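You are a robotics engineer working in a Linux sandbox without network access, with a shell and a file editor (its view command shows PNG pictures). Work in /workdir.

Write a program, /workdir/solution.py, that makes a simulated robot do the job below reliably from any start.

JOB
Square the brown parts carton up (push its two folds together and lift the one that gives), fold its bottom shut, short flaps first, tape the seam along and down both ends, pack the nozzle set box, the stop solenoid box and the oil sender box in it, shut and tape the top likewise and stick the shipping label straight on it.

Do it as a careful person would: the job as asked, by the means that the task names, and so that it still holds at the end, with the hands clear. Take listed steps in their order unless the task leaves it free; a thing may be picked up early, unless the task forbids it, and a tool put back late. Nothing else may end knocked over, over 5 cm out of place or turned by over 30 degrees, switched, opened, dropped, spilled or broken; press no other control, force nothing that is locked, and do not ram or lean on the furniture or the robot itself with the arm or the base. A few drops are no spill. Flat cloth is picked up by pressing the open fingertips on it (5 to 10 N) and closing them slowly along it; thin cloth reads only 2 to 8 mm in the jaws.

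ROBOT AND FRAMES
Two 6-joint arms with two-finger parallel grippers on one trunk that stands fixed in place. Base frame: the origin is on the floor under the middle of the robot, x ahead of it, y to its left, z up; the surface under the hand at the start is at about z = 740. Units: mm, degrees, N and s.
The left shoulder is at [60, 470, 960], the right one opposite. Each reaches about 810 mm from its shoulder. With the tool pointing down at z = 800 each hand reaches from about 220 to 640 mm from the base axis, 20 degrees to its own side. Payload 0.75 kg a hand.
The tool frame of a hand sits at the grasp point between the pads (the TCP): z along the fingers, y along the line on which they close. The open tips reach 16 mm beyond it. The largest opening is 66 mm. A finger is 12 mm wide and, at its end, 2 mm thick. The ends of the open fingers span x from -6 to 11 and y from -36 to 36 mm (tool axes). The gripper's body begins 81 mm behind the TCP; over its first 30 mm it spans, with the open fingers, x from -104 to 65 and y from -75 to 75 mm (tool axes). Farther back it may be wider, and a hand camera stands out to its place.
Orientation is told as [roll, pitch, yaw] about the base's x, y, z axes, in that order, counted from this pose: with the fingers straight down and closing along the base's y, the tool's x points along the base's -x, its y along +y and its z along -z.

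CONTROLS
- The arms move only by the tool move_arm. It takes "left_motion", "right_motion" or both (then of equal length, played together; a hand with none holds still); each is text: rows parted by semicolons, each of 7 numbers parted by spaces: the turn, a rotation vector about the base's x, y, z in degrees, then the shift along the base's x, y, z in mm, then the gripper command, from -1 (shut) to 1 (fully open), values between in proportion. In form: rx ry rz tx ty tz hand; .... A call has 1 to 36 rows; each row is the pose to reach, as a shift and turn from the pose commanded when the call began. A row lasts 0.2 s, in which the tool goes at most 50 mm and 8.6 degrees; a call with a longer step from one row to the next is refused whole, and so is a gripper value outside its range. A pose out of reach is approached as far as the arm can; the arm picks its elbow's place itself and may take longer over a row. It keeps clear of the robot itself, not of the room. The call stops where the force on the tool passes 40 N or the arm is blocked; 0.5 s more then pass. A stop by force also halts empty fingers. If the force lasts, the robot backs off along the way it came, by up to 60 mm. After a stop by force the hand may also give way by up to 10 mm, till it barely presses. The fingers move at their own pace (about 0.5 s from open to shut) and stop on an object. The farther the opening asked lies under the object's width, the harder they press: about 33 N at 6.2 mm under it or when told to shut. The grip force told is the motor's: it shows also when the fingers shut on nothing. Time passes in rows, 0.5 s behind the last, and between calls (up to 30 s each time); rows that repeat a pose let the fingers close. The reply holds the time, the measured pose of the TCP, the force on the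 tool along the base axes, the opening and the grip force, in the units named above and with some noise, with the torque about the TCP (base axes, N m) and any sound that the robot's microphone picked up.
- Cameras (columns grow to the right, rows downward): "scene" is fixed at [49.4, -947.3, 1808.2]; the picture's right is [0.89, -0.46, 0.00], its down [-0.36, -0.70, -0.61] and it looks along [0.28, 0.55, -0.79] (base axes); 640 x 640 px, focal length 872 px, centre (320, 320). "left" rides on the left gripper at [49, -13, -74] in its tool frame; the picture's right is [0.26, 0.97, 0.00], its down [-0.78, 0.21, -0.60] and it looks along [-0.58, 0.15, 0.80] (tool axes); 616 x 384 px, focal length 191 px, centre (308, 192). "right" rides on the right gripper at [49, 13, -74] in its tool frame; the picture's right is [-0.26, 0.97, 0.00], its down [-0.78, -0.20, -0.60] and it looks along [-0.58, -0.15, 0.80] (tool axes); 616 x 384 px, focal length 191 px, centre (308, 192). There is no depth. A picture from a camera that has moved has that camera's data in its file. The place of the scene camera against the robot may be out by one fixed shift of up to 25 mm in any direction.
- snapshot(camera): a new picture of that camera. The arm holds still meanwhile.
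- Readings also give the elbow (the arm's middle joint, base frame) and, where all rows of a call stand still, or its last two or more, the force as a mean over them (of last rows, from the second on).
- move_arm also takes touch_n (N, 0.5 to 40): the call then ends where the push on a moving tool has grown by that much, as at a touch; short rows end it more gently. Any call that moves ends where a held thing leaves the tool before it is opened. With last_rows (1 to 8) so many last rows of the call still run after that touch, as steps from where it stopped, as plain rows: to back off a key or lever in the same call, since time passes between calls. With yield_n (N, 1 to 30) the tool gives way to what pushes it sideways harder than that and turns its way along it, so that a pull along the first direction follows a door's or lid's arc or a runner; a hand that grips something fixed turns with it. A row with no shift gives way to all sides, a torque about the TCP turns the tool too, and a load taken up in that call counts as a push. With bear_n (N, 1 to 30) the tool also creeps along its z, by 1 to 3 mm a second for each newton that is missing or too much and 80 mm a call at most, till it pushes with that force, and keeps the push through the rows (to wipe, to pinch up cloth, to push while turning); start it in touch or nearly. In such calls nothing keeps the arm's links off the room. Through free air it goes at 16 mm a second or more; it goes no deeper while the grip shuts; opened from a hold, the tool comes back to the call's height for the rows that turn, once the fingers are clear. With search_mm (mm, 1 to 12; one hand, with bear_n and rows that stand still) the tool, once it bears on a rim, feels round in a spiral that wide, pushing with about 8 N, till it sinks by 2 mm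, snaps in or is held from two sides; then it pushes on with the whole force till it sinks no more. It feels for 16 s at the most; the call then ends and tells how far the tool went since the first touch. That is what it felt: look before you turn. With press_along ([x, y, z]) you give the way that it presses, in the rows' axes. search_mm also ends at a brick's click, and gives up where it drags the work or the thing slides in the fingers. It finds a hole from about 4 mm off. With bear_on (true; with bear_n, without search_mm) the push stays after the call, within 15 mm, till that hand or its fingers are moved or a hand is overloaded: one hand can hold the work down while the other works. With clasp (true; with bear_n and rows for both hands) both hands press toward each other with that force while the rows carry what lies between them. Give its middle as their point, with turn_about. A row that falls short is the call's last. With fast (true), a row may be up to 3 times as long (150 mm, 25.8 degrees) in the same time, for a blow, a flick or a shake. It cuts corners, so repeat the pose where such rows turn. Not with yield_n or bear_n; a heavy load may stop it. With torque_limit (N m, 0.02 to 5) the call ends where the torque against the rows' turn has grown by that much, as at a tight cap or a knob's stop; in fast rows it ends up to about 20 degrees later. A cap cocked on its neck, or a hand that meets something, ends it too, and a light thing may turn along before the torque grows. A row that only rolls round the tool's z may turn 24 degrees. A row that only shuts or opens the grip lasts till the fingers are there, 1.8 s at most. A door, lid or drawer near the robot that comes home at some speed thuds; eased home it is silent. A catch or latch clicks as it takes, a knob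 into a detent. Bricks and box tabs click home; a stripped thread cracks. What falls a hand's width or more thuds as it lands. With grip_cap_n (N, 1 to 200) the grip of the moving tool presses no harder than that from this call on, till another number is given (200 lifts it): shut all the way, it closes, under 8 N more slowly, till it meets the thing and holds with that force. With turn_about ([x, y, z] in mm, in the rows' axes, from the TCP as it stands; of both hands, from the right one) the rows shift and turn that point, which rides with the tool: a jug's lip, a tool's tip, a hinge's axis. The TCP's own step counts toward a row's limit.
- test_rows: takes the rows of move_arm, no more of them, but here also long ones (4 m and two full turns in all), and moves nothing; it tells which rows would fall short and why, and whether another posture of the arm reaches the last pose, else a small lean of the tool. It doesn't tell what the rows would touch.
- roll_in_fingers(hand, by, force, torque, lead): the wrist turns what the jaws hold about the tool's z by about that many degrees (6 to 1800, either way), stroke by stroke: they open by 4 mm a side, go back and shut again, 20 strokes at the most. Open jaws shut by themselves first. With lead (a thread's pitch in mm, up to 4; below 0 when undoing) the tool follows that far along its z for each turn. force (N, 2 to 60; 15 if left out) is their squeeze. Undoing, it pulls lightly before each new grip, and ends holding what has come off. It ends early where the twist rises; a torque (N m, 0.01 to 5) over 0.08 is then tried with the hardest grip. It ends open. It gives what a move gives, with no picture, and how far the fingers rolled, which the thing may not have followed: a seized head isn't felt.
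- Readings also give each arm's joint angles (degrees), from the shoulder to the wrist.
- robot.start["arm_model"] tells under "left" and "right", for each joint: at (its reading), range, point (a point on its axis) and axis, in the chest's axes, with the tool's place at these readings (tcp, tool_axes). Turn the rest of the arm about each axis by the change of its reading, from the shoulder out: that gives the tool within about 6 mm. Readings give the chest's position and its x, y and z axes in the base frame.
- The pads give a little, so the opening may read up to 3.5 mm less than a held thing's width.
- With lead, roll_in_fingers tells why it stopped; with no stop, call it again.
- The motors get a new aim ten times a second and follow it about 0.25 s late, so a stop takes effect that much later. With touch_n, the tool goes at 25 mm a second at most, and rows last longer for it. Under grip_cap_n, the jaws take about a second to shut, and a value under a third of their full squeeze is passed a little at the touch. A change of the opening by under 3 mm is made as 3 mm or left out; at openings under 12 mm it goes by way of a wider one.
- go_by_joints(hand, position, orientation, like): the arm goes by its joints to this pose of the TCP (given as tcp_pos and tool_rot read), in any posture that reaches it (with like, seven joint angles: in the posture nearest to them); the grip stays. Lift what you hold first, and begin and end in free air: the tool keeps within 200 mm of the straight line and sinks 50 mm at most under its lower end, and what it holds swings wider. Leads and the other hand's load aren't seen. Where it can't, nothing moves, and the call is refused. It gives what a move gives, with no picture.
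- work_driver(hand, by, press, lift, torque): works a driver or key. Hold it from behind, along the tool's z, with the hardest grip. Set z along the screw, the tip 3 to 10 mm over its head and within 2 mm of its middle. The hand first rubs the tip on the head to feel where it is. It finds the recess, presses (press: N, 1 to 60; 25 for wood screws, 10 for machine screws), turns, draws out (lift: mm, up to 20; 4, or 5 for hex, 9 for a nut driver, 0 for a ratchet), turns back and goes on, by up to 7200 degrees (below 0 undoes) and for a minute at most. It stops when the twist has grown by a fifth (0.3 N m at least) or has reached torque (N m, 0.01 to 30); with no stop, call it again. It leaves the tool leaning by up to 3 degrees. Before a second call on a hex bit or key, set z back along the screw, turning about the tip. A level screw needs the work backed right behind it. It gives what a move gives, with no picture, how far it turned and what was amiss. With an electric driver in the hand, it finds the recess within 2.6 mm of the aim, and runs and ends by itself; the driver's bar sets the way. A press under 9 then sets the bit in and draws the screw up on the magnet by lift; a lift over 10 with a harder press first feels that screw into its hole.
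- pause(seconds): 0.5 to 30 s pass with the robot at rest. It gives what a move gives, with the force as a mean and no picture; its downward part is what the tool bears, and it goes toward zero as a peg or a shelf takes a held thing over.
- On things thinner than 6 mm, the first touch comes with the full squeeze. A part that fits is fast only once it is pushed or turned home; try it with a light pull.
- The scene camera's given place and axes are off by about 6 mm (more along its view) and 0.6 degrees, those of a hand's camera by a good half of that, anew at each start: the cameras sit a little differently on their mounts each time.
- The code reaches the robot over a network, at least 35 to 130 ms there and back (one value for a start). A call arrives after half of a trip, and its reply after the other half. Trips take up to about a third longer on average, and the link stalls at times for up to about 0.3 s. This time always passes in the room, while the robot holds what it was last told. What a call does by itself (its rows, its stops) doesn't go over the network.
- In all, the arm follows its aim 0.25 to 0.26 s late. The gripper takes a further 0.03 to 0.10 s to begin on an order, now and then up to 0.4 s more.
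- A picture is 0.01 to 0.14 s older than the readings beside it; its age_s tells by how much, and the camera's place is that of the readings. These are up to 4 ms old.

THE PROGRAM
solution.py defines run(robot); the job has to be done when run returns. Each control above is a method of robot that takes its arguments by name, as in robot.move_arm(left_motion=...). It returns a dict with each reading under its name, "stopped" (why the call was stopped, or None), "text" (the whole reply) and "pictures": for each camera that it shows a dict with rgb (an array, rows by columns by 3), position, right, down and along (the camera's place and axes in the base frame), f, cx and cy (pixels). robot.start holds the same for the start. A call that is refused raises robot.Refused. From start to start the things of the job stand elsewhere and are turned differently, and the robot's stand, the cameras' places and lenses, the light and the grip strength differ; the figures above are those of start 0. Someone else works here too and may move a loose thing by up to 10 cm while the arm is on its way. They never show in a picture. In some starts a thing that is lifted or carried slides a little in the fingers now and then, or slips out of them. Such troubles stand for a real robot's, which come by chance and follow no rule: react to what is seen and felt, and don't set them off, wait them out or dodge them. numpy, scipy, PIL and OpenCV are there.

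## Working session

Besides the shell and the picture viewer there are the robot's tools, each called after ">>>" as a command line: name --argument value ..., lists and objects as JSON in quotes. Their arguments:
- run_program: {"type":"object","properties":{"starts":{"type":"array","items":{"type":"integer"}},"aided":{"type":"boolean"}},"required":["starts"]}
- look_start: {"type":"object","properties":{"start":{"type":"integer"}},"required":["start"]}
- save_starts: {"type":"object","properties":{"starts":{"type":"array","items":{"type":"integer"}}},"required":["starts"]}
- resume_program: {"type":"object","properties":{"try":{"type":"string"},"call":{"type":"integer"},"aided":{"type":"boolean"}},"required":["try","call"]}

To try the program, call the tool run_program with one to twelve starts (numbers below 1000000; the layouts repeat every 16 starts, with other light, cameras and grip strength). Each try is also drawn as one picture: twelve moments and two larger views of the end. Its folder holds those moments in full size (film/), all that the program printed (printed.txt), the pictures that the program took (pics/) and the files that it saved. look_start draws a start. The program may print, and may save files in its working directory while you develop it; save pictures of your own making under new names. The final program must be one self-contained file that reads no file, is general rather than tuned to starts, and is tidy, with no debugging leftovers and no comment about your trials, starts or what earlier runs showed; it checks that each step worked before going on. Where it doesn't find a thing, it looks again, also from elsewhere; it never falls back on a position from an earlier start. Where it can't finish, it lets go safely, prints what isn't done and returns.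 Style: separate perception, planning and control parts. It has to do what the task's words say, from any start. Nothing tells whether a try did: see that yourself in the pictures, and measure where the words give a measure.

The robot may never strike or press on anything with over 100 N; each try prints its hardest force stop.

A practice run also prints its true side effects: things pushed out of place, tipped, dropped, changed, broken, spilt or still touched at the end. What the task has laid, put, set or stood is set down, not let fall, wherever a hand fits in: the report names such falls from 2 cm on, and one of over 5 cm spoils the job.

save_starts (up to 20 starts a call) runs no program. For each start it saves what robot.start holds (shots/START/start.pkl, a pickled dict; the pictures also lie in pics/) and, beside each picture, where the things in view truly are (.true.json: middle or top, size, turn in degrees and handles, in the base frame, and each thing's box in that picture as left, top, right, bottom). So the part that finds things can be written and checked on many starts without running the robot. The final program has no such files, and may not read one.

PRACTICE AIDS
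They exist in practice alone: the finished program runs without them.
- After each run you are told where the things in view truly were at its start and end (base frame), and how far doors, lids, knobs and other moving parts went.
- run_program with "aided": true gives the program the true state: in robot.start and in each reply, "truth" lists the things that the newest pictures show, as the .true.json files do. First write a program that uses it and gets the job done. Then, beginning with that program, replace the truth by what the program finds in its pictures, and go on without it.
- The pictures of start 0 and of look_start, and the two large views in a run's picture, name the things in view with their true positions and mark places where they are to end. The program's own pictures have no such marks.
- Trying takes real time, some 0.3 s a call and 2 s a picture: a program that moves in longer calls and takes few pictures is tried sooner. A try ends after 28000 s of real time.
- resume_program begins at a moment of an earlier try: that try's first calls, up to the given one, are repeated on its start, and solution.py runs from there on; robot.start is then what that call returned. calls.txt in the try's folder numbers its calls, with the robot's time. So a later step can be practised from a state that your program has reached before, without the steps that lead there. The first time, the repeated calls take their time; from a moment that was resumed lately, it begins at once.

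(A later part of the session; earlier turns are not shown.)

```bash
cd /workdir; cat src/plan.py src/dev.py
```

```text
# ======================================================================================
# Planning: reach and room
# ======================================================================================

HAND_POINTS = filled(HAND_BODY)
FINGER_POINTS = filled(finger_wedges(0)[:1])


def facing(bearing, pitch=0.0):
    """The tool pointing down, pitched forward along a bearing."""
    return turn(Z, bearing) @ turn(Y, -pitch) @ TOOL_DOWN


def within_reach(hand, p, R, spare=25.0):
    short = spare - reach_left(hand, p, R)
    return p + max(short, 0) * unit(SHOULDER[hand] + WRIST_TO_TIP * R[:, 2] - p)


def raised(hand, pose, level):
    """The pose brought up to a level, and in towards the shoulder if it would be out of reach there."""
    p, R = vec(*pose[0][:2], max(level, pose[0][2])), pose[1]
    wrist = p - WRIST_TO_TIP * R[:, 2] - SHOULDER[hand]
    spare = math.sqrt((UPPER_ARM + FOREARM - 15) ** 2 - wrist[2] ** 2) - norm(wrist[:2])
    return (p + min(spare, 0) * unit(wrist * (1, 1, 0)), *pose[1:])


def strain(hand, pose):
    """Zero for a pose that the arm takes with ease; grows towards and beyond its limits."""
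    q = inverse_kinematics(hand, *pose[:2])
    beyond = np.maximum(JOINT_RANGE[:, 0] + 12 - q, q - JOINT_RANGE[:, 1] + 12).clip(0).sum()
    return max(0.0, 25 - reach_left(hand, *pose[:2])) + 2 * beyond + max(0.0, 15 - q[4])


def hand_points(pose):
    finger = FINGER_POINTS + Y * pose[2] / 2
    return placed(np.vstack([HAND_POINTS, finger, finger * (1, -1, 1)]), *pose[:2])


class Obstacle(Frame):
    """An upright block that stands on the table, widened all round by a radius."""

    def __init__(self, pose, xs, ys, top, radius=0.0):
        super().__init__((*pose[:2], 0), pose[2])
        self.low, self.high, self.top, self.radius = vec(xs[0], ys[0]), vec(xs[1], ys[1]), top, radius

    def distance(self, points):
        local = self.local(points)
        aside = np.maximum(self.low - local[:, :2], local[:, :2] - self.high)
        aside = np.hypot(*aside.clip(0).T) + aside.max(axis=1).clip(None, 0) - self.radius
        above = local[:, 2] - self.top
        return float((np.hypot(aside.clip(0), above.clip(0)) + np.maximum(aside, above).clip(None, 0)).min())


ROBOT_STAND = Obstacle((0, 0, 0), (-300, 180), (-900, 900), 820)
BACK_OF_BENCH = Obstacle((0, 0, 0), (690, 1500), (-900, 900), 1100)


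def obstacles_of(name, pose):
    if name in BOXES:
        _, length, width, height = BOXES[name]
        return [Obstacle(pose, (-length / 2, length / 2), (-width / 2, width / 2), TABLE + height)]
    if name == GUN:
        return [Obstacle(pose, (-153, -15), (-32, -3), 786), Obstacle(pose, (37, 37), (7, 7), 797, 55),
                Obstacle(pose, (70, 142), (-52, -30), 797, 14)]
    if name == LABEL:
        return [Obstacle(pose, (-27, 93), (-59, 59), 820), Obstacle(pose, (-51, 0), (-32, 32), 820)]
    return [Obstacle(pose, (-99, 241), (-122, 122), TABLE + 12)]


def room_of(poses, *names):
    return [ROBOT_STAND, BACK_OF_BENCH] + [part for name in names for part in obstacles_of(name, poses[name])]


def crowding(points, room, margin=15.0):
    return sum(max(0.0, margin - obstacle.distance(points)) for obstacle in room)


def cheapest(options, *costs):
    """The option with the least sum of costs, and that sum. Later costs are reckoned only where they may matter."""
    best = None, np.inf
    for total, option in sorted(((costs[0](option), option) for option in options), key=lambda pair: pair[0]):
        for cost in costs[1:]:
            total += cost(option) if total < best[1] else 0
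        if total < best[1]:
            best = option, total
    return best


def product(*ranges):
    return list(itertools.product(*ranges))


def on_bench(pose, z=TABLE):
    return Frame((*pose[:2], z), pose[2])


# ======================================================================================
# Planning: looking
# ======================================================================================

def viewpoint(hand, target, bearing, pitch, distance):
    """A pose from which the hand's camera sees the target clear of the fingers."""
    R = facing(bearing, pitch)
    p = vec(*target) - R @ (vec(49, 0, -90) + distance * vec(-sin(13), 0, cos(13)))
    return within_reach(hand, p, R), R, FULL_OPENING


# For each hand: the target's x and y, the bearing, the pitch and the distance.
SURVEY = [((330, 200, 0, 0, 440), (330, -330, 0, 0, 440)),
          ((540, 150, 0, 18, 470), (520, -380, 0, 15, 450)),
          ((400, 100, 45, 10, 400), (420, -380, -50, 10, 400)),
          ((430, 20, -45, 15, 420), (420, -170, 45, 15, 420)),
          ((400, -30, -90, 20, 420), (400, -220, 90, 20, 400)),
          ((420, -100, -75, 42, 520), (420, -120, 70, 40, 500))]


REST = {"left": (vec(300, 330, 1010), TOOL_DOWN, FULL_OPENING), "right": (vec(300, -400, 1010), TOOL_DOWN, FULL_OPENING)}


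def survey_poses(variant=0):
    return [{hand: viewpoint(hand, (x + 25 * variant, y, TABLE), bearing, pitch, distance + 30 * variant)
             for hand, (x, y, bearing, pitch, distance) in zip(HANDS, pair)} for pair in SURVEY]


def side_views(target, variant=0):
    """Both hands look at a target from their own sides."""
    bearing, pitch, distance = ((65, 30, 400), (40, 30, 400), (85, 42, 430))[variant % 3]
    return {hand: viewpoint(hand, target - MIRROR[hand] * 30 * Y, MIRROR[hand] * bearing, pitch, distance)
            for hand in HANDS}


# ======================================================================================
# Planning: squaring the carton
# ======================================================================================

NOTCH = 32.0
SHORTS_YAW, LONGS_YAW = -65.0, -12.0


def flat_presser(carton):
    """The open right hand, upright on the middle of the flat carton."""
    return carton.at(71, 0, 7), facing(carton.yaw + 90), FULL_OPENING


def fold_stop(carton, u, z, tilt=12.0):
    """The shut left fingertips beside the fold that stays down."""
    R = tool_axes(carton.x * sin(tilt) - Z * cos(tilt), carton.y)
    return carton.at(u - 6 * cos(tilt), 0, z + 6 * sin(tilt)), R, 0


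def astride_fold(carton, tilt):
    return tool_axes(-carton.x * sin(tilt) - Z * cos(tilt), Z * sin(tilt) - carton.x * cos(tilt))


def fold_wedge(carton, u, z, tilt=38.0):
    """The half-open right hand, given by its lower fingertip, which slips under the fold that lifts."""
    R = astride_fold(carton, tilt)
    return carton.at(u, 0, z) + R[:, 1] * (NOTCH / 2 + 2), R, NOTCH


def fold_lifter(carton, angle, z):
    return fold_wedge(carton, 86 + 142 * cos(angle), z - 6 + 142 * sin(angle), 38 + angle / 2)


def fold_notch(carton, angle, squeeze, z):
    """The right fingers astride the lifted fold once the carton has opened to an angle."""
    bisector, depth = 90 - angle / 2, min(NOTCH / 2 / math.tan(math.radians(angle / 2)), 25)
    return (carton.at(101 + (142 - squeeze) * cos(angle) - depth * sin(bisector), 0,
                      z + 3 + (142 - squeeze) * sin(angle) - depth * cos(bisector)),
            astride_fold(carton, min(bisector, 55)), NOTCH)


def tube_grip(carton, depth, rise=0.0, pitch=0.0, opening=46.0):
    """The right hand level along the lying carton, astride its upper wall, `depth` past the flap's edge."""
    return carton.at(15, depth - 122, 145 + rise), turn(carton.x, -pitch) @ tool_axes(carton.y, -Z), opening


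def wall_grip(pose, lift, opening=0.0):
    """That same grip once the carton stands on the edges of its top flaps."""
    return on_bench(pose, UPTURNED_TOP).at(-15, -HALF_WIDTH, FLAP - HALF_CARD - 82 + lift), facing(pose[2]), opening


def upturning_way(tube, goal):
    return [tube_grip(tube, 82, 55, 0, 0), tube_grip(tube, 96, 125, 35, 0), tube_grip(tube, 125, 120, 75, 0),
            raised("right", wall_grip(goal, 55), 0), wall_grip(goal, 15)]


def squaring_poses(carton):
    return [("left", fold_stop(carton, -113, 0)), ("left", fold_stop(carton, -98, 0, 22)),
            ("right", fold_wedge(carton, 253, 0)), ("right", fold_lifter(carton, 15, 0)),
            ("right", fold_notch(carton, 135, 12, 0)), ("right", flat_presser(carton)),
            ("right", tube_grip(carton, 82)), ("right", tube_grip(carton, -15, 0, 16))]


FLAT_POINTS = filled(FLAT_SOLIDS)
LEANING_POINTS = np.array([(-104 - k, v, k) for k in range(0, 101, 12) for v in range(-122, 123, 15)], float)


def flat_way(start, end, count):
    """Poses of the flat carton as it is slid and turned about its middle."""
    a, b = (on_bench(pose).at(71, 0) for pose in (start, end))
    middles = [Frame(a + (b - a) * share, start[2] + wrap(end[2] - start[2]) * share)
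               for share in np.linspace(0, 1, count + 1)[1:]]
    return [vec(*middle.at(-71, 0)[:2], middle.yaw) for middle in middles]


def squaring_space(start, end):
    return np.vstack([*(on_bench(pose).place(FLAT_POINTS) for pose in flat_way(start, end, 4)),
                      on_bench(end).place(LEANING_POINTS),
                      *(hand_points(pose) for _, pose in squaring_poses(on_bench(end)))])


def squaring_place(poses):
    """Where the flat carton is best squared: the boxes can be moved aside, the gun and the feeder stay."""
    start, fixed = poses[CARTON], room_of(poses, GUN, LABEL)
    boxes = room_of(poses, *BOXES)[2:]
    return vec(*cheapest(product(range(355, 440, 15), range(-220, 26, 12), range(-114, -49, 8)),
                         lambda v: 0.1 * abs(v[0] - 400) + 0.3 * abs(v[2] + 90) + 0.02 * abs(v[1] - start[1]),
                         lambda v: sum(strain(*pose) for pose in squaring_poses(on_bench(v))),
                         lambda v: crowding(squaring_space(start, v), fixed, 20),
                         lambda v: 5 * sum(box.distance(squaring_space(start, v)) < 12 for box in boxes))[0])


# ======================================================================================
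# Planning: moving the boxes
# ======================================================================================

Hold = collections.namedtuple("Hold", "hand flip pitch roll offset")


def box_grip(name, pose, hold, back=0.0, lift=0.0, opening=FULL_OPENING):
    """The hand astride a box, or `back` from there along the fingers."""
    height = BOXES[name][3]
    R = turn(Z, pose[2] + hold.flip) @ turn(X, hold.roll) @ facing(0, hold.pitch)
    along = hold.offset * cos(hold.flip)
    return on_bench(pose).at(along, 0, height - min(20, height / 2) + lift) - back * R[:, 2], R, opening


def box_points(name, pose, lift=0.0):
    return filled([box_model(name)(pose)[0][1]]) + lift * Z


def grip_cost(name, pose, hold, room):
    grip = box_grip(name, pose, hold)
    cost = strain(hold.hand, grip) + strain(hold.hand, box_grip(name, pose, hold, 70)) / 2
    if cost > 60:
        return 2 * cost
    points = hand_points(grip)
    return cost + 2 * crowding(points, room, 8) + 2 * max(0.0, TABLE + 4 - points[:, 2].min())


def holds_for(name, pose, room, count):
    """The best few ways to take a box, each with its cost."""
    length = BOXES[name][1]
    holds = [Hold(*values) for values in product(HANDS, (0, 180), range(-45, 46, 15), (0, -9, 9, -18, 18),
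                                                 (0, -length / 5, length / 5))]
    holds = [hold for hold in holds if reach_left(hold.hand, *box_grip(name, pose, hold)[:2]) > 0]
    rated = [(0.15 * abs(hold.pitch) + 0.7 * abs(hold.roll) + 0.2 * abs(hold.offset)
              + grip_cost(name, pose, hold, room), hold) for hold in holds]
    return [pair for hand in HANDS for flip in (0, 180)
            for pair in sorted(pair for pair in rated if pair[1][:2] == (hand, flip))[:count]]


def plan_carry(name, poses, room, spots, *spot_costs):
    """A hold and a spot for a box: what costs least of taking it, setting it down and having it there."""
    start, holds = poses[name], holds_for(name, poses[name], room, 2)
    spot_cost = functools.lru_cache(None)(lambda spot: sum(cost(spot) for cost in spot_costs)
                                          + 2 * crowding(box_points(name, spot), room, 22))
    (_, hold), spot = cheapest(product(holds, spots),
                               lambda o: o[0][0] + 0.02 * norm(start[:2] - o[1][:2]) + 0.02 * abs(wrap(start[2] - o[1][2])),
                               lambda o: spot_cost(o[1]),
                               lambda o: grip_cost(name, o[1], o[0][1]._replace(roll=0), room))[0]
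    return hold, vec(*spot)


def carrying_way(name, start, end, hold, room):
    """Hand poses from the lift to above the spot, as low as the room allows."""
    first, last = box_grip(name, start, hold._replace(roll=0)), box_grip(name, end, hold._replace(roll=0))
    twist = np.diff([MIRROR[hold.hand] * (q[0] - q[5]) for q in
                     (inverse_kinematics(hold.hand, *pose[:2]) for pose in (first, last))])[0]
    change = vec(*(end - start)[:2], twist + wrap(end[2] - start[2] - twist))
    places = [start + change * share for share in np.linspace(0, 1, 9)]
    for lift in (22, 65, 100, 205):
        way = [box_grip(name, place, hold._replace(roll=0), lift=lift, opening=0) for place in places]
        points = [box_points(name, place, lift) for place in places] + [hand_points(pose) for pose in way]
        if all(obstacle.distance(np.vstack(points)) > 8 for obstacle in room[2:]):
            break
    return [raised(hold.hand, pose, 0) for pose in way]


def work_space(station):
    """Points over the part of the table that the standing carton and the boxes' way into it take up."""
    return filled([block((240, 490), (station[1] - 215, station[1] + 135), (TABLE, TABLE + 40))])


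def parking_spots():
    return product(range(280, 581, 30), range(-120, 301, 30), range(-180, 180, 45))


def parking_cost(name, space):
    def cost(spot):
        box, top = obstacles_of(name, spot)[0], vec(*spot[:2], TABLE + 20)
        return 4 * max(0.0, 15 - box.distance(space)) + 0.3 * max(0.0, 25 - reach_left("left", top, TOOL_DOWN))
    return cost


def work_station(poses):
    return vec(355, np.clip(poses[LABEL][1] - 170, -130, -60))


# ---- dev only
import pickle, time
np.set_printoptions(precision=1,suppress=True,linewidth=150)
_LOG=open('log.txt','w')
def log(*a):
    _LOG.write(' '.join(str(x) for x in a)+'\n'); _LOG.flush()
def fm(v,k=0): return ','.join('%.*f'%(k,x) for x in v)
_N=[0]; TRUTH={}; _SHOTS=open('shots.pkl','wb')
_send0=Rig.send
def _send(s,rows,options):
    ok=_send0(s,rows,options); _N[0]+=1
    if not ok: log('  STOP#%d'%_N[0],str(s.reply['stopped'])[:70],[l[:160] for l in s.reply['text'].split('\n') if 'out of reach' in l])
    snd=[l for l in s.reply['text'].split('\n') if 'sound' in l.lower() or 'heard' in l.lower()]
    if snd: log('  SND#%d'%_N[0],snd)
    return ok
Rig.send=_send
_aim0=Arm.aim; _W={}
def _aim(s,pose):
    c=_aim0(s,pose); q=s.goal_joints-s.offsets; sl=reach_left(s.name,*pose)
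    if (sl<6 or (q<JOINT_RANGE[:,0]+1).any() or (q>JOINT_RANGE[:,1]-1).any()) and _W.get(s.name)!=_N[0]:
        _W[s.name]=_N[0]; log('  IKWARN#%d'%_N[0],s.name,q.round(),round(sl))
    return c
Arm.aim=_aim
def _shoot(s,*cams):
    arms={n:(a.joints-a.offsets,a.width) for n,a in s.arms.items()}; out=[]
    for c in cams:
        rep=s.robot.snapshot(camera=c); _N[0]+=1; d=rep['pictures'][c]; out.append(Shot(c,d,arms))
        T={t['name'].replace('brown parts ',''):t for t in rep.get('truth',[])}
        for t in T.values(): t['n']=_N[0]
        TRUTH.update(T)
        pickle.dump((_N[0],c,{**d,'rgb':cv2.imencode('.png',d['rgb'])[1]},arms,T),_SHOTS); _SHOTS.flush()
    return out
Rig.shoot=_shoot
def show(r,tag='',hands='lr'):
    o='#%d %s'%(_N[0],tag)
    for a in r.arms.values():
        if a.name[0] in hands: o+=' |%s p%s e%s F%s w%.0f'%(a.name[0],fm(a.p),fm(-a.lag()),fm(a.force),a.width)
    log(o)
def truth(r,cam='scene'):
    if cam: r.shoot(cam)
    return {k:t for k,t in TRUTH.items() if t['n']>=_N[0]-(0 if cam else 2)}
def state(r,cam='scene',watch=('carton',)):
    T=truth(r,cam); o=[]
    for n,t in T.items():
        if 'now' in t and ('flap' in n and abs(t['now'])>2 or 'left wall' in n): o.append('%s=%.0f'%(''.join(w[0] for w in n.split()[1:]),t['now']))
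    for n in watch:
        if n in T: o.append('%s(%d,%d,%d)y%dt%d'%(n.split()[-1].upper(),*T[n]['centre'],T[n]['yaw'],T[n]['tilt']))
    log('    ',' '.join(sorted(o))); return T

def _dbg(s,tag='',cam='scene'):
    show(s.rig,tag); state(s.rig,cam)
Worker.dbg=_dbg
def _wrap(cls,name,after=None):
    f=getattr(cls,name)
    def g(s,*a,**k):
        r=f(s,*a,**k); log('#%d'%_N[0],name,*[x for x in a if isinstance(x,(str,Hold))],'->',r,after(s,*a) if after else ''); return r
    setattr(cls,name,g)
TN={CARTON:'carton',GUN:'blue tape gun',LABEL:'shipping label'}
def perr(s,name,*a):
    t=TRUTH.get(TN.get(name,name)); p=s.poses.get(name)
    if t is None or p is None: return str(p)
    return '%s err %s,%.0f'%(fm(p),fm(p[:2]-t['centre'][:2]),wrap(p[2]-t['yaw']-90*(name==LABEL),180))
_wrap(Worker,'locate',perr); _wrap(Worker,'still_there',perr)
_wrap(Worker,'survey',lambda s:' | '.join(n[:3]+' '+perr(s,n) for n in s.poses))
_wrap(Job,'take_box',lambda s,n,h:'w%.0f'%s.rig.arms[h.hand].width)
import sys, types
_M=sys.modules['sol']=types.ModuleType('sol')
for _k,_c in list(globals().items()):
    if isinstance(_c,type) and _c.__module__==__name__: _c.__module__='sol'; setattr(_M,_k,_c)
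def true_carton(s):
    n=max(t['n'] for t in TRUTH.values()); T={k:t for k,t in TRUTH.items() if t['n']>=n-2}
    W={k.split()[1]:vec(*t['centre']) for k,t in T.items() if k.endswith('wall')}
    if 'carton' in T: W['front']=vec(*T['carton']['centre'])
    o=''
    if 'front' in W and 'back' in W: o='%s,%.0f'%(fm(((W['front']+W['back'])/2)[:2]),wrap(heading(W['front']-W['back'])+90,180))
    elif 'left' in W and 'right' in W: o='%s,%.0f'%(fm(((W['left']+W['right'])/2)[:2]),wrap(heading(W['left']-W['right']),180))
    side='bottom' if s.top>900 else 'top'
    return o+' '+' '.join(sorted('%s=%.0f'%(k.split()[1][0],t['now']) for k,t in T.items() if side+' flap' in k or k.endswith('left wall')))
_wrap(Job,'see_carton',lambda s:'carton %s true %s'%(fm(s.mouth),true_carton(s)))
def drive(robot,resume=None,last=99,hook=None):
    import traceback
    job=Job(robot); first=0
    if resume:
        run,first=resume; d=pickle.load(open('/workdir/runs/%s/ck%d.pkl'%(run,first),'rb'))
        _N[0]=d.pop('_N'); job.__dict__.update(d); job.rig.robot=robot; job.rig.reply=robot.start
    if hook: hook(job)
    steps=job.steps()
    for i in range(first,len(steps)+1):
        job.rig.robot=None; rep=job.rig.reply; job.rig.reply=None
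        pickle.dump({**job.__dict__,'_N':_N[0]},open('ck%d.pkl'%i,'wb')); job.rig.robot=robot; job.rig.reply=rep
        log('== ck%d @%d t=%s'%(i,_N[0],rep.get('t')),steps[i][0] if i<len(steps) else 'END')
        if i>last or i==len(steps): break
        try: steps[i][1]()
        except Unfinished as e: log('UNFINISHED',e); break
        except Exception: log(traceback.format_exc()[-900:]); break
    return job
```

```bash
cd /workdir; cat src/see.py
```

```text
# ======================================================================================
# Perception: pictures
# ======================================================================================

# Ranges of hue (degrees) and saturation in white-balanced log-chroma, and of brightness against the table.
COLOURS = {"card": ((-74, -46), (0.2, 1.3), (0.16, 9)), "tape": ((-71, -54), (0.55, 2), (0.16, 9)),
           "orange": ((-51, -15), (0.36, 3), (0.16, 9)), "yellow": ((-108, -73), (0.3, 4), (0.16, 9)),
           "green": ((-170, -125), (0.3, 3), (0.16, 9)), "blue": ((118, 155), (0.25, 0.9), (0.2, 9)),
           "white": ((-181, 181), (-1, 0.2), (0.9, 9)), "dark": ((-181, 181), (-1, 0.5), (0, 0.58))}
LABELLED = ("orange", "yellow", "green")
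CELL = 4.0


def chroma(rgb):
    return np.log((rgb[..., [0, 2]] + 4) / (rgb[..., [1]] + 4))


def pixel(values):
    return np.round(values * 16).astype(np.int32)


def outline(points):
    """Indices of the convex hull's corners, in the order that puts the outside to the edge's right."""
    return cv2.convexHull(points.astype(np.float32), clockwise=False, returnPoints=False)[:, 0]


def level_grid(xs, ys, z):
    return np.stack(np.meshgrid(np.arange(*xs, CELL), np.arange(*ys, CELL), [z]), -1)[:, :, 0]


def blobs(mask, least=12):
    """The outer contours of a mask's patches, small gaps bridged, largest first."""
    closed = cv2.morphologyEx(mask.astype(np.uint8), cv2.MORPH_CLOSE, np.ones((5, 5), np.uint8))
    contours = cv2.findContours(closed, cv2.RETR_EXTERNAL, cv2.CHAIN_APPROX_NONE)[0]
    return sorted((c for c in contours if cv2.contourArea(c) >= least), key=cv2.contourArea, reverse=True)


class Picture:
    """A picture with its camera. `doubt` bounds the error of the camera's pose: a turn about `pivot`, a shift."""

    def __init__(self, data, position, axes, pivot, doubt):
        self.rgb = cv2.GaussianBlur(np.asarray(data["rgb"], np.float32), (0, 0), 0.6)
        self.size = self.rgb.shape[:2]
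        self.f, self.centre = data["f"], vec(data["cx"], data["cy"]) - 0.5
        self.position, self.axes, self.pivot, self.doubt = position, axes, pivot, np.repeat(doubt, 3)
        self.hidden = np.zeros(self.size, np.uint8)
        self.masks = {}

    def placed(self, error):
        """The camera's position and axes after a turn (degrees) about the pivot and a shift."""
        R = from_rotvec(error[:3])
        return self.pivot + R @ (self.position - self.pivot) + error[3:], self.axes @ R.T

    def correct(self, error):
        self.position, self.axes = self.placed(error)

    def project(self, points, error=None):
        """Pixel coordinates; points behind the camera give NaN."""
        position, axes = (self.position, self.axes) if error is None else self.placed(error)
        q = (points - position) @ axes.T
        return self.centre + self.f * q[..., :2] / np.where(q[..., 2:] > 5, q[..., 2:], np.nan)

    def sample(self, layer, pixels, outside=0):
        flat = np.nan_to_num(pixels, nan=-99).clip(-99, 9999).astype(np.float32).reshape(-1, pixels.shape[-2], 2)
        values = cv2.remap(layer, flat, None, cv2.INTER_LINEAR, borderValue=(outside,) * 3)
        return values.reshape(pixels.shape[:-1] + layer.shape[2:])

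    def shows(self, points):
        return self.sample(self.hidden, self.project(points), 1) == 0

    def silhouette(self, solids):
        mask = np.zeros(self.size, np.uint8)
        for solid in solids:
            corners = self.project(solid)
            corners = corners[~np.isnan(corners[:, 0])].clip(-4000, 4000)
            if len(corners) > 2:
                cv2.fillConvexPoly(mask, pixel(corners[outline(corners)]), 1, shift=4)
        return mask

    def table_colour(self):
        """The chroma and brightness of the grey table."""
        grid = level_grid((255, 650), (-600, 300), TABLE)
        colours = self.sample(self.rgb, self.project(grid))[self.shows(grid)]
        colours = colours[colours[:, 1] > 60]
        tints, grey = chroma(colours), np.zeros(2)
        for radius in (0.25, 0.15, 0.08, 0.05):
            near = np.linalg.norm(tints - grey, axis=1) < radius
            if near.sum() < 30:
                return None
            grey = np.median(tints[near], axis=0)
        return grey, float(np.median(colours[near, 1]))

    def balance(self, grey, brightness):
        tint = (chroma(self.rgb) - grey).astype(np.float32)
        self.saturation = np.hypot(tint[..., 0], tint[..., 1])
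        self.hue = np.degrees(np.arctan2(tint[..., 1], tint[..., 0]))
        self.value = self.rgb.max(axis=2) / brightness

    def mask(self, colour):
        if colour not in self.masks:
            found = 1 - self.hidden
            for layer, (low, high) in zip((self.hue, self.saturation, self.value), COLOURS[colour]):
                found &= (layer > low) & (layer < high)
            if colour in LABELLED:
                for blob in blobs(found):
                    cv2.fillConvexPoly(found, cv2.convexHull(blob), 1)
            strength = np.clip((self.value - 0.9) / 0.45, 0, 1) if colour == "white" else 1
            self.masks[colour] = (found * strength).astype(np.float32)
        return self.masks[colour]


# ======================================================================================
# Perception: fitting a model's outline to pictures
# ======================================================================================

def outline_samples(picture, parts, error, spacing=5.0):
    """Points on the outline of each colour: vertex pairs, blend, pixel, outward normal and colour."""
    starts = np.cumsum([0] + [len(solid) for _, solid in parts])
    pixels = picture.project(np.vstack([solid for _, solid in parts]), error)
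    hulls = {i: starts[i] + outline(pixels[starts[i]:starts[i + 1]]) for i in range(len(parts))
             if not np.isnan(pixels[starts[i]:starts[i + 1]]).any()}
    rows = []
    for i, hull in hulls.items():
        for a, b in zip(hull, np.roll(hull, -1)):
            n = min(150, int(norm(pixels[b] - pixels[a]) / spacing + 0.5)) if parts[i][0] else 0
            rows += [(a, b, (k + 0.5) / n, i) for k in range(n)]
    rows = np.array(rows).reshape(-1, 4)
    a, b, blend, owner = rows[:, 0].astype(int), rows[:, 1].astype(int), rows[:, 2:3], rows[:, 3].astype(int)
    along = pixels[b] - pixels[a]
    normals = along[:, ::-1] * (1, -1) / np.linalg.norm(along, axis=1, keepdims=True)
    points = pixels[a] + blend * along
    keep = np.ones(len(rows), bool)
    colours = np.array([parts[i][0] for i in owner])
    for i, hull in hulls.items():
        edges = pixels[np.roll(hull, -1)] - pixels[hull]
        offsets = (points + 1.5 * normals)[:, None] - pixels[hull]
        inside = (offsets[..., 0] * edges[:, 1] - offsets[..., 1] * edges[:, 0] < 0).all(axis=1)
        keep &= ~(inside & (owner != i) & ((colours == parts[i][0]) | (parts[i][0] is None)))
    return a[keep], b[keep], blend[keep], points[keep], normals[keep], colours[keep]


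def edge_offsets(picture, colour, points, normals, reach):
    """How far along each normal the colour ends (NaN if it doesn't), and whether that could be seen."""
    steps = np.arange(-reach - 3, reach + 4)
    lines = points[:, None] + normals[:, None] * steps[:, None]
    profile = picture.sample(picture.mask(colour), lines)
    blind = picture.sample(picture.hidden, lines, 1) > 0
    index = np.arange(3, len(steps) - 3)
    inner = (profile[:, index - 3] + profile[:, index - 2] + profile[:, index - 1]) / 3
    outer = (profile[:, index + 3] + profile[:, index + 2] + profile[:, index + 1]) / 3
    drop = np.where(blind[:, index + 3] | blind[:, index - 3], 0, inner - outer)
    best = np.argmax(drop - 0.25 * np.abs(steps[index]) / reach, axis=1)
    rows = np.arange(len(points))
    window = picture.sample(picture.rgb, lines)[rows[:, None], best[:, None] + np.arange(7)]
    contrast = window[:, 0] - window[:, -1]
    share = ((window - window[:, -1:]) * contrast[:, None]).sum(axis=2) / ((contrast ** 2).sum(axis=1)[:, None] + 1)
    offsets = steps[index][best] - 3.5 + share.clip(0, 1).sum(axis=1)
    return np.where(drop[rows, best] > 0.55, offsets, np.nan), ~blind[:, reach:reach + 7].any(axis=1)


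class Fit:
    """The parameters at which a model's outline best matches some pictures.

    `model(parameters)` gives a list of (colour, convex solid); a colour of None only hides. The
    cameras' poses are corrected along with the parameters, within their doubt and the covariance `shared`.
    """

    def __init__(self, model, guess, spread, pictures, reaches=(14, 10, 6, 4, 3, 3), shared=0.0):
        self.model, self.pictures, n = model, pictures, len(guess)
        self.prior = np.concatenate([guess, np.zeros(6 * len(pictures))])
        covariance = np.diag(np.concatenate([spread, *(picture.doubt for picture in pictures)]) ** 2.0)
        covariance[n:, n:] += shared
        self.stiffness = np.linalg.inv(covariance)
        self.state = self.prior.copy()
        for reach in reaches:
            self.step(n, reach)
        self.values, self.errors = self.state[:n], self.state[n:].reshape(-1, 6)
        self.sigma = np.sqrt(np.diag(self.covariance))[:n]

    def step(self, n, reach):
        def vertices(values):
            return np.vstack([solid for _, solid in self.model(values)])

        values = self.state[:n]
        parts, here = self.model(values), vertices(values)
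        nudged = [vertices(values + 0.1 * change) for change in np.eye(n)]
        jacobians, offsets, self.seen, self.matched = [np.zeros((0, len(self.state)))], [[]], [], []
        for k, picture in enumerate(self.pictures):
            own = slice(n + 6 * k, n + 6 * k + 6)
            error = self.state[own]
            a, b, blend, points, normals, colours = outline_samples(picture, parts, error)
            found, seen = np.full(len(a), np.nan), np.zeros(len(a), bool)
            for colour in set(colours):
                these = colours == colour
                found[these], seen[these] = edge_offsets(picture, colour, points[these], normals[these], reach)
            self.seen.append(int(seen.sum()))
            self.matched.append(int((seen & (np.abs(found) < 2.5)).sum()))
            J = np.zeros((len(a), len(self.state)))
            moved = [picture.project(other, error) for other in nudged]
            moved += [picture.project(here, error + 0.1 * change) for change in np.eye(6)]
            for column, pixels in zip([*range(n), *range(own.start, own.stop)], moved):
                J[:, column] = ((pixels[a] + blend * (pixels[b] - pixels[a]) - points) * normals).sum(axis=1) / 0.1
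            usable = ~np.isnan(found + J.sum(axis=1))
            jacobians.append(J[usable])
            offsets.append(found[usable])
        J, offsets = np.vstack(jacobians), np.concatenate(offsets)
        change = np.zeros(len(self.state))
        for scale in (reach, reach / 2, reach / 4, reach / 4):
            weights = 0.25 / (1 + ((offsets - J @ change) / scale) ** 2)
            self.covariance = np.linalg.inv(J.T @ (J * weights[:, None]) + self.stiffness)
            change = self.covariance @ (J.T @ (weights * offsets) + self.stiffness @ (self.prior - self.state))
        self.state = self.state + change

    @property
    def agreement(self):
        """The share of the visible outline that the pictures bear out."""
        return sum(self.matched) / (sum(self.seen) + 5)


# ======================================================================================
# Perception: finding things
# ======================================================================================

WORKTOP = (140, 720), (-760, 480)


def plan_view(pictures, colour, z, area):
    """For each cell of a level grid, the share of the pictures in which it has this colour."""
    grid = level_grid(*area, z)
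    votes, views = np.zeros(grid.shape[:2], np.float32), np.zeros(grid.shape[:2], np.float32)
    for picture in pictures:
        votes += picture.sample(picture.mask(colour), picture.project(grid))
        views += picture.shows(grid)
    return votes / np.maximum(views, 1)


def scan(pictures, patches, yaws, area=WORKTOP):
    """The pose (x, y, yaw) at which patches (colour, z, weight, x range, y range) fit best, and its score."""
    views = {key: plan_view(pictures, *key, area) for key in {patch[:2] for patch in patches}}
    half = int(max(np.abs(patch[3:]).max() for patch in patches) * 1.42 / CELL) + 1
    best = -np.inf, None
    for yaw in yaws:
        score = 0
        for colour, z, weight, xs, ys in patches:
            corners = placed(block(xs, ys, (0,)), 0, turn(Z, yaw))[[0, 1, 3, 2], :2] / CELL + half
            kernel = cv2.fillConvexPoly(np.zeros((2 * half + 1,) * 2, np.float32), pixel(corners), 1, shift=4)
            score = score + weight * cv2.filter2D(views[colour, z], -1, kernel / kernel.sum(),
                                                  borderType=cv2.BORDER_CONSTANT)
        row, column = np.unravel_index(np.argmax(score), score.shape)
        if score[row, column] > best[0]:
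            best = float(score[row, column]), vec(area[0][0] + column * CELL, area[1][0] + row * CELL, yaw)
    return best[::-1]


def rectangle(colour, z, xs, ys, margin):
    """Patches that score 1 for a rectangle of a colour with none of it around."""
    wider = (xs[0] - margin, xs[1] + margin), (ys[0] - margin, ys[1] + margin)
    ratio = np.ptp(wider[0]) * np.ptp(wider[1]) / (np.ptp(xs) * np.ptp(ys))
    return [(colour, z, 1 + 0.5 / (ratio - 1), xs, ys), (colour, z, -0.5 * ratio / (ratio - 1), *wider)]


def around(point, reach):
    return (point[0] - reach, point[0] + reach), (point[1] - reach, point[1] + reach)


def search(model, guess, steps, pictures, colour="card"):
    """The parameters near a guess at which a model's silhouette covers most of a colour and least else."""
    gains = [(2 * picture.mask(colour) - 1) * (1 - picture.hidden) for picture in pictures]

    def score(values):
        solids = [solid for _, solid in model(values)]
        return sum(cv2.mean(gain, mask)[0] * cv2.countNonZero(mask) for gain, mask in
                   zip(gains, (picture.silhouette(solids) for picture in pictures)))

    best = score(guess), vec(*guess)
    for scale in (1, 1, 1, 0.5, 0.5, 0.25):
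        for change in np.diag(steps)[np.nonzero(steps)] * scale:
            best = max(best, *((score(best[1] + sign * change), best[1] + sign * change) for sign in (1, -1)),
                       key=lambda pair: pair[0])
    return best[1]


def best_fit(model, guesses, spread, pictures):
    return max((Fit(model, guess, spread, pictures) for guess in guesses), key=lambda fit: sum(fit.matched))


def sure(fit, agreement=0.6, sigma=(4, 4, 5)):
    """The fitted parameters, or None unless the pictures bear them out and pin them down."""
    return fit.values if fit.agreement > agreement and (fit.sigma[:3] < sigma).all() else None


def spot_flat_carton(pictures, area=WORKTOP):
    return scan(pictures, rectangle("card", TABLE + 9, (-99, 241), (-120, 120), 30), range(-180, 0, 6), area)[0]


def find_flat_carton(pictures, area=WORKTOP):
    """Of the two ways in which the outline fits, the one whose slots lie on dark lines."""
    def slot_brightness(pose):
        lines = [Frame((*pose[:2], TABLE + 9), pose[2]).at(u, side * v)
                 for u in range(34, 49) for side in (1, -1) for v in range(60, 112, 4)]
        lines = np.reshape(lines, (15, -1, 3))
        values = [np.where(picture.shows(lines), picture.sample(picture.value, picture.project(lines)), np.nan)
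                  for picture in pictures]
        ratios = np.concatenate([value.min(axis=0) / value.max(axis=0) for value in values])
        return np.mean([1, *ratios[~np.isnan(ratios)]])

    def reversed_pose(pose):
        return vec(*Frame((*pose[:2], 0), pose[2]).at(142, 0)[:2], wrap(pose[2] + 180))

    pose = Fit(flat_carton, spot_flat_carton(pictures, area), (30, 30, 10), pictures).values
    return sure(Fit(flat_carton, min(pose, reversed_pose(pose), key=slot_brightness), (10, 10, 5), pictures))


def find_box(name, pictures, area=WORKTOP):
    colour, length, width, height = BOXES[name]
    patches = rectangle(colour, TABLE + height / 2, (-length / 2, length / 2), (-width / 2, width / 2), 25)
    pose, score = scan(pictures, patches, range(0, 180, 15), area)
    if score < 0.3:
        return None
    return sure(best_fit(box_model(name), [pose + (0, 0, d) for d in (0, 45, 90, -45)], (30, 30, 45), pictures))


def find_gun(pictures, area=WORKTOP):
    patches = [("blue", GUN_LEVEL, 0.4, (-148, -28), (-28, -7)), ("blue", GUN_LEVEL + 26, 0.3, (14, 60), (-16, 30)),
               ("card", GUN_LEVEL + 12, 0.4, (-15, 89), (-45, 59))]
    pose, score = scan(pictures, patches, range(0, 360, 8), area)
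    return sure(Fit(gun_model, pose, (30, 30, 15), pictures)) if score > 0.45 else None


def find_label(pictures, area=WORKTOP):
    """The label on its feeder, which faces the robot's side of the table."""
    patches = [("white", LABEL_LEVEL, 1.0, (-50, 50), (-31, 31))]
    patches += [("white", LABEL_LEVEL, -0.33, xs, ys)
                for xs, ys in (((-15, 88), (35, 56)), ((-15, 88), (-56, -35)), ((55, 88), (-35, 35)))]
    pose, score = scan(pictures, patches, range(-80, 81, 10), area)
    return sure(Fit(label_model(LABEL_LEVEL), pose, (15, 15, 10), pictures), 0.45) if score > 0.35 else None


def find_tube(pictures, guess):
    """The opened carton that lies on the table: its pose and the angle to which it is open."""
    start = search(lying_carton, guess, (30, 30, 12, 14), pictures)
    return sure(Fit(lying_carton, start, (15, 15, 8, 10), pictures))


def find_standing_carton(pictures, top, guess):
    """Its place, its heading and the angles of the four upper flaps."""
    model = standing_carton(top)
    start = search(model, guess, (25, 25, 12, 15, 15, 15, 15), pictures)
    return sure(Fit(model, start, (15, 15, 8, 12, 12, 12, 12), pictures))


FINDERS = {CARTON: find_flat_carton, GUN: find_gun, LABEL: find_label,
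           **{name: functools.partial(find_box, name) for name in BOXES}}
MODELS = {CARTON: flat_carton, GUN: gun_model, LABEL: label_model(LABEL_LEVEL),
          **{name: box_model(name) for name in BOXES}}


# ======================================================================================
# Perception: the cameras and their calibration
# ======================================================================================

JOINT_DOUBT = vec(1.0, 0.6, 0.6, 2.5, 1.5, 3.5)
MOUNT_DOUBT, SCENE_DOUBT = np.repeat((0.35, 1.0), 3), np.repeat((0.7, 15.0), 3)


class Shot:
    """A raw picture, with each arm's joint readings and opening at that time."""

    def __init__(self, camera, data, arms):
        self.camera, self.data, self.arms = camera, data, arms
        self.position = vec(*data["position"])
        self.axes = np.array([data["right"], data["down"], data["along"]], float)


def moved(mount, error):
    return mount[0] + error[3:], mount[1] @ from_rotvec(error[:3]).T


class Eyes:
    """Turns shots into pictures whose cameras stand where they truly stood."""

    def __init__(self, shots):
        """`shots` must show the table in each camera, and the open fingers in the hands' own."""
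        self.offsets = {hand: np.zeros(6) for hand in HANDS}
        self.scene_error = np.zeros(6)
        self.told_mounts, self.mounts, self.light = {}, {}, {}
        for camera in ("scene", *HANDS):
            own = [shot for shot in shots if shot.camera == camera]
            if camera in HANDS:
                self.told_mounts[camera] = self.mounts[camera] = self.mount_as_told(own)
            colours = [colour for colour in (self.unbalanced(shot).table_colour() for shot in own) if colour]
            self.light[camera] = [np.median(part, axis=0) for part in zip(*colours or [(np.zeros(2), 140)])]
            if camera in HANDS:
                self.mounts[camera] = self.mount_by_fingers(own)

    @staticmethod
    def mount_as_told(shots):
        poses = [forward_kinematics(shot.camera, shot.arms[shot.camera][0]) for shot in shots]
        u, _, v = np.linalg.svd(sum(shot.axes @ R for shot, (_, R) in zip(shots, poses)))
        return np.median([(shot.position - p) @ R for shot, (p, R) in zip(shots, poses)], axis=0), u @ v

    def mount_by_fingers(self, shots):
        """The fingers stand still in their own camera while the background changes."""
        camera, mount = shots[0].camera, self.told_mounts[shots[0].camera]
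        rgb = np.percentile([shot.data["rgb"] for shot in shots], 70, axis=0)
        picture = Picture({**shots[0].data, "rgb": rgb}, *mount, mount[0], (0.35, 5.0))
        tips = picture.project(block((3,), (-33, 33), (0,))).mean(axis=0).astype(int)
        picture.hidden[:] = 1
        picture.hidden[tips[1] - 50:tips[1] + 95, tips[0] - 135:tips[0] + 135] = 0
        picture.balance(*self.light[camera])
        wedges = [("dark", wedge) for wedge in finger_wedges(FULL_OPENING)]
        fit = Fit(lambda _: wedges, [], [], [picture], (16, 14, 10, 6, 4, 3, 3))
        return moved(mount, fit.errors[0]) if fit.agreement > 0.6 else mount

    def joints(self, shot, hand):
        q = shot.arms[hand][0]
        if hand == shot.camera:
            position, axes = self.told_mounts[hand]
            R = shot.axes.T @ axes
            q = nearest_joints(hand, shot.position - R @ position, R, q)
        return q + self.offsets[hand]

    def unbalanced(self, shot):
        poses = {hand: (*forward_kinematics(hand, self.joints(shot, hand)), shot.arms[hand][1]) for hand in HANDS}
        solids = [solid for hand in HANDS if hand != shot.camera for solid in arm_solids(hand, *poses[hand])]
        if shot.camera in HANDS:
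            (p, R, opening), (position, axes) = poses[shot.camera], self.mounts[shot.camera]
            picture = Picture(shot.data, p + R @ position, axes @ R.T, p, (0.3, 1.5))
            solids += [placed(solid, p, R) for solid in finger_solids(opening)]
        else:
            position, axes = moved((shot.position, shot.axes), self.scene_error)
            picture = Picture(shot.data, position, axes, position, (0.05, 1.0))
        picture.hidden = picture.silhouette(solids)
        return picture

    def picture(self, shot):
        picture = self.unbalanced(shot)
        picture.balance(*self.light[shot.camera])
        return picture

    def sensitivity(self, shot):
        """How the camera's error follows from those of the left arm, the right arm and the scene camera."""
        gain = np.zeros((6, 30))
        if shot.camera in HANDS:
            first, q = 12 * HANDS.index(shot.camera), self.joints(shot, shot.camera)
            p, R = forward_kinematics(shot.camera, q)
            for i, change in enumerate(np.eye(6)):
                there, turned = forward_kinematics(shot.camera, q + 0.1 * change)
                gain[:, first + i] = np.concatenate([rotvec(turned @ R.T), there - p]) / 0.1
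            gain[:, first + 6:first + 12] = np.kron(np.eye(2), R)
        else:
            gain[:, 24:] = np.eye(6)
        return gain

    def calibrate(self, shots, things):
        """Corrects the joints' zero points and the cameras so that all shots agree on (model, pose) pairs."""
        def model(values):
            return [part for (one, _), pose in zip(things, values.reshape(-1, 3)) for part in one(pose)]

        pictures = [self.picture(shot) for shot in shots]
        gain = np.vstack([self.sensitivity(shot) for shot in shots])
        doubt = np.diag(np.concatenate([JOINT_DOUBT, MOUNT_DOUBT] * 2 + [SCENE_DOUBT]) ** 2)
        guess = np.concatenate([pose for _, pose in things])
        fit = Fit(model, guess, np.full(len(guess), 30.0), pictures, (28, 22, 16, 12, 8, 5, 4, 3, 3),
                  gain @ doubt @ gain.T)
        change = doubt @ gain.T @ fit.stiffness[len(guess):, len(guess):] @ fit.errors.ravel()
        for hand, own in zip(HANDS, change[:24].reshape(2, 12)):
            self.offsets[hand] = self.offsets[hand] + own[:6]
            position, axes = self.mounts[hand]
            self.mounts[hand] = moved((from_rotvec(own[6:9]) @ position, axes), own[6:])
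        self.scene_error = self.scene_error + change[24:]
        return fit
```

View /workdir/start0/pics/000_scene.png

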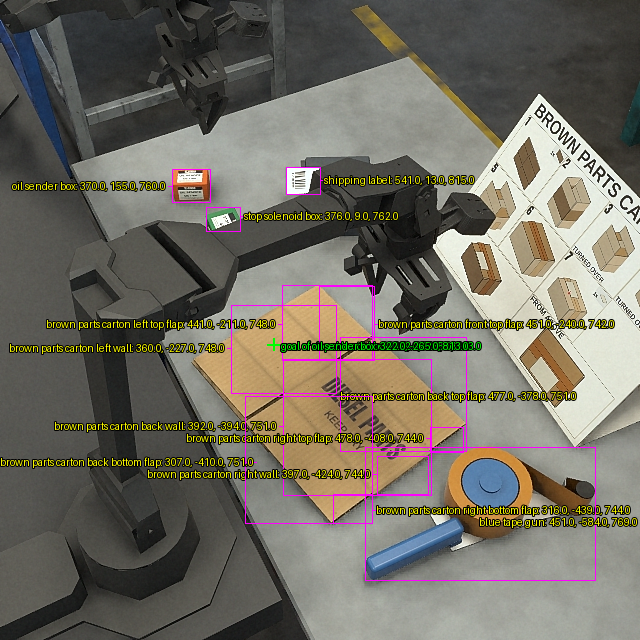

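```bash
cd /workdir; wc -l dev/e*.py; cat dev/e1.py dev/e2.py dev/e4.py
```

```text
   5 dev/e1.py
  21 dev/e2.py
   6 dev/e3.py
  46 dev/e4.py
   6 dev/e5.py
   5 dev/e6.py
  39 dev/e7.py
 128 total
def pusher(f,d,half,s_,h,t,w):
    z=-d*sin(t)-Z*cos(t); x=-d*cos(t)+Z*sin(t)
    return (f.origin+d*(half-s_)+Z*h,np.column_stack([x,np.cross(z,x),z]),w)
def both(r,f,d,half,pts,t,w,**kw):
    return r.move(right=[pusher(f,d,half,s_,h,t,w) for s_,h in pts],left=[pusher(f,-d,half,s_,h,t,w) for s_,h in pts],**kw)
GP=vec(-40,-17.5,0); GR=turn(Y,-10)@TOOL_DOWN; ROLLER=vec(141.5,-52,0)
HELD=turn(Y,-18)@TOOL_DOWN
def gun_pose(f,x,z,lean,y=0):
    G=np.column_stack([-Z,f.x,-f.y])@turn(Z,-lean); R=G@HELD
    return (f.at(x,y,z)+G@(GP-ROLLER)+16*R[:,2],R)
def pick_gun(r):
    r.travel(right=(vec(420,-420,1000),TOOL_DOWN,50))
    g=truth(r,'right')['blue tape gun']; G=turn(Z,g['yaw']); o=vec(*g['centre']); log(g)
    D=G@GR; p=o+G@GP+16*D[:,2]
    r.travel(right=(p-D[:,2]*80,D,50)); r.move(right=(p,D),step=10,free=True)
    r.move(right=(None,None,0),dwell=5); show(r,'gun','r')
    r.move(right=(p+[0,0,150],D),step=15,free=True); show(r,'lift','r'); log(truth(r,'right')['blue tape gun'])
def holder(f,x,h,t=40,w=60):
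    return (f.at(x,0,h),tool_axes(f.x*sin(t)-Z*cos(t),f.y),w)
def roller_true(T,f):
    g=T.get('blue tape gun')
    if not g: return None
    c=f.local(vec(*g['centre'])); d=f.local(vec(*g['handles'][0]))-c
    lean=math.degrees(math.atan2(d[0],d[2]))+10.66; side=math.degrees(math.asin(d[1]/94.6))
    G=turn(X,-side)@np.column_stack([-Z,X,-Y])@turn(Z,-lean)
    return 'roller %s lean %.0f side %.0f'%(fm(c+G@ROLLER),lean,side)
HELD=turn(Y,-38)@TOOL_DOWN
def swung(w,x,z,l,d):
    return gun_pose(Frame(w.at(x,0,0),w.yaw+d),-10,z+8,l)
def straight_wrist(w,x,z):
    def off(v):
        q=inverse_kinematics('right',*swung(w,x,z,*v)); return [q[4]*cos(q[3]),q[4]*sin(q[3])]
    return least_squares(off,[-45,0]).x
def side_hold(f,x,y,h,t=30,w=40):
    return (f.at(x,y,h),tool_axes(-f.y*sin(t)-Z*cos(t),f.x),w)
def gun_true(T):
    g=T.get('blue tape gun'); c=vec(*g['centre']); d=vec(*g['handles'][0])-c
    return c,d
def gun_in_tool(r,cam='scene'):
    T=truth(r,cam)
    if 'blue tape gun' not in T: T=truth(r,'right')
    c,d=gun_true(T); a=r.right
    dt=a.R.T@d; ct=a.R.T@(c-a.p)
    return 'c_tool %s pitch %.1f pry %.1f'%(fm(ct),math.degrees(math.atan2(-dt[2],dt[0])),math.degrees(math.asin(dt[1]/94.6)))
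class Gun:
    def __init__(s,r):
        T=truth(r)
        if 'blue tape gun' not in T: T=truth(r,'right')
        c,d=gun_true(T); a=r.right; dt=unit(a.R.T@d)
        # gun axes in the tool
        y0=Y-dt*(dt@Y); y0=unit(y0); z=unit(np.cross(-dt,y0)); x=turn(z,-10.66)@(-dt)
        s.G=np.column_stack([x,np.cross(z,x),z]); s.roller=a.R.T@(c-a.p)+s.G@ROLLER
        log('gun',s.G.round(2).tolist(),s.roller)
    def pose(s,w,x,z,l,d=0,y=0):
        f=Frame(w.origin,w.yaw+d)
        R=np.column_stack([-Z,f.x,-f.y])@turn(Z,-l)@s.G.T
        return (w.at(x,y,z)-R@s.roller,R)
    def straight(s,w,x,z):
        def off(v):
            q=inverse_kinematics('right',*s.pose(w,x,z,*v)); return [q[4]*cos(q[3]),q[4]*sin(q[3])]
        return least_squares(off,[-45,0]).x
def press(r,name,pose,d,want,first=0,most=25):
    a=r.arms[name]; k=first
    while True:
        r.move(**{name:(pose[0]+d*k,*pose[1:])},step=6)
        lag=a.lag()@d
        if lag>want-1.5 or k>=most: break
        k+=max(3,want-max(lag,0))
    log('press',name,round(k),round(lag,1),fm(a.force)); return k-lag
class Gun0(Gun):
    def __init__(s):
        u,_,v=np.linalg.svd(np.array([[-0.79, 0.04, -0.61], [0.05, 1.0, 0.0], [0.61, -0.03, -0.79]])); s.G=u@v; s.roller=vec(-154.4,-27.9,100.7)
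```

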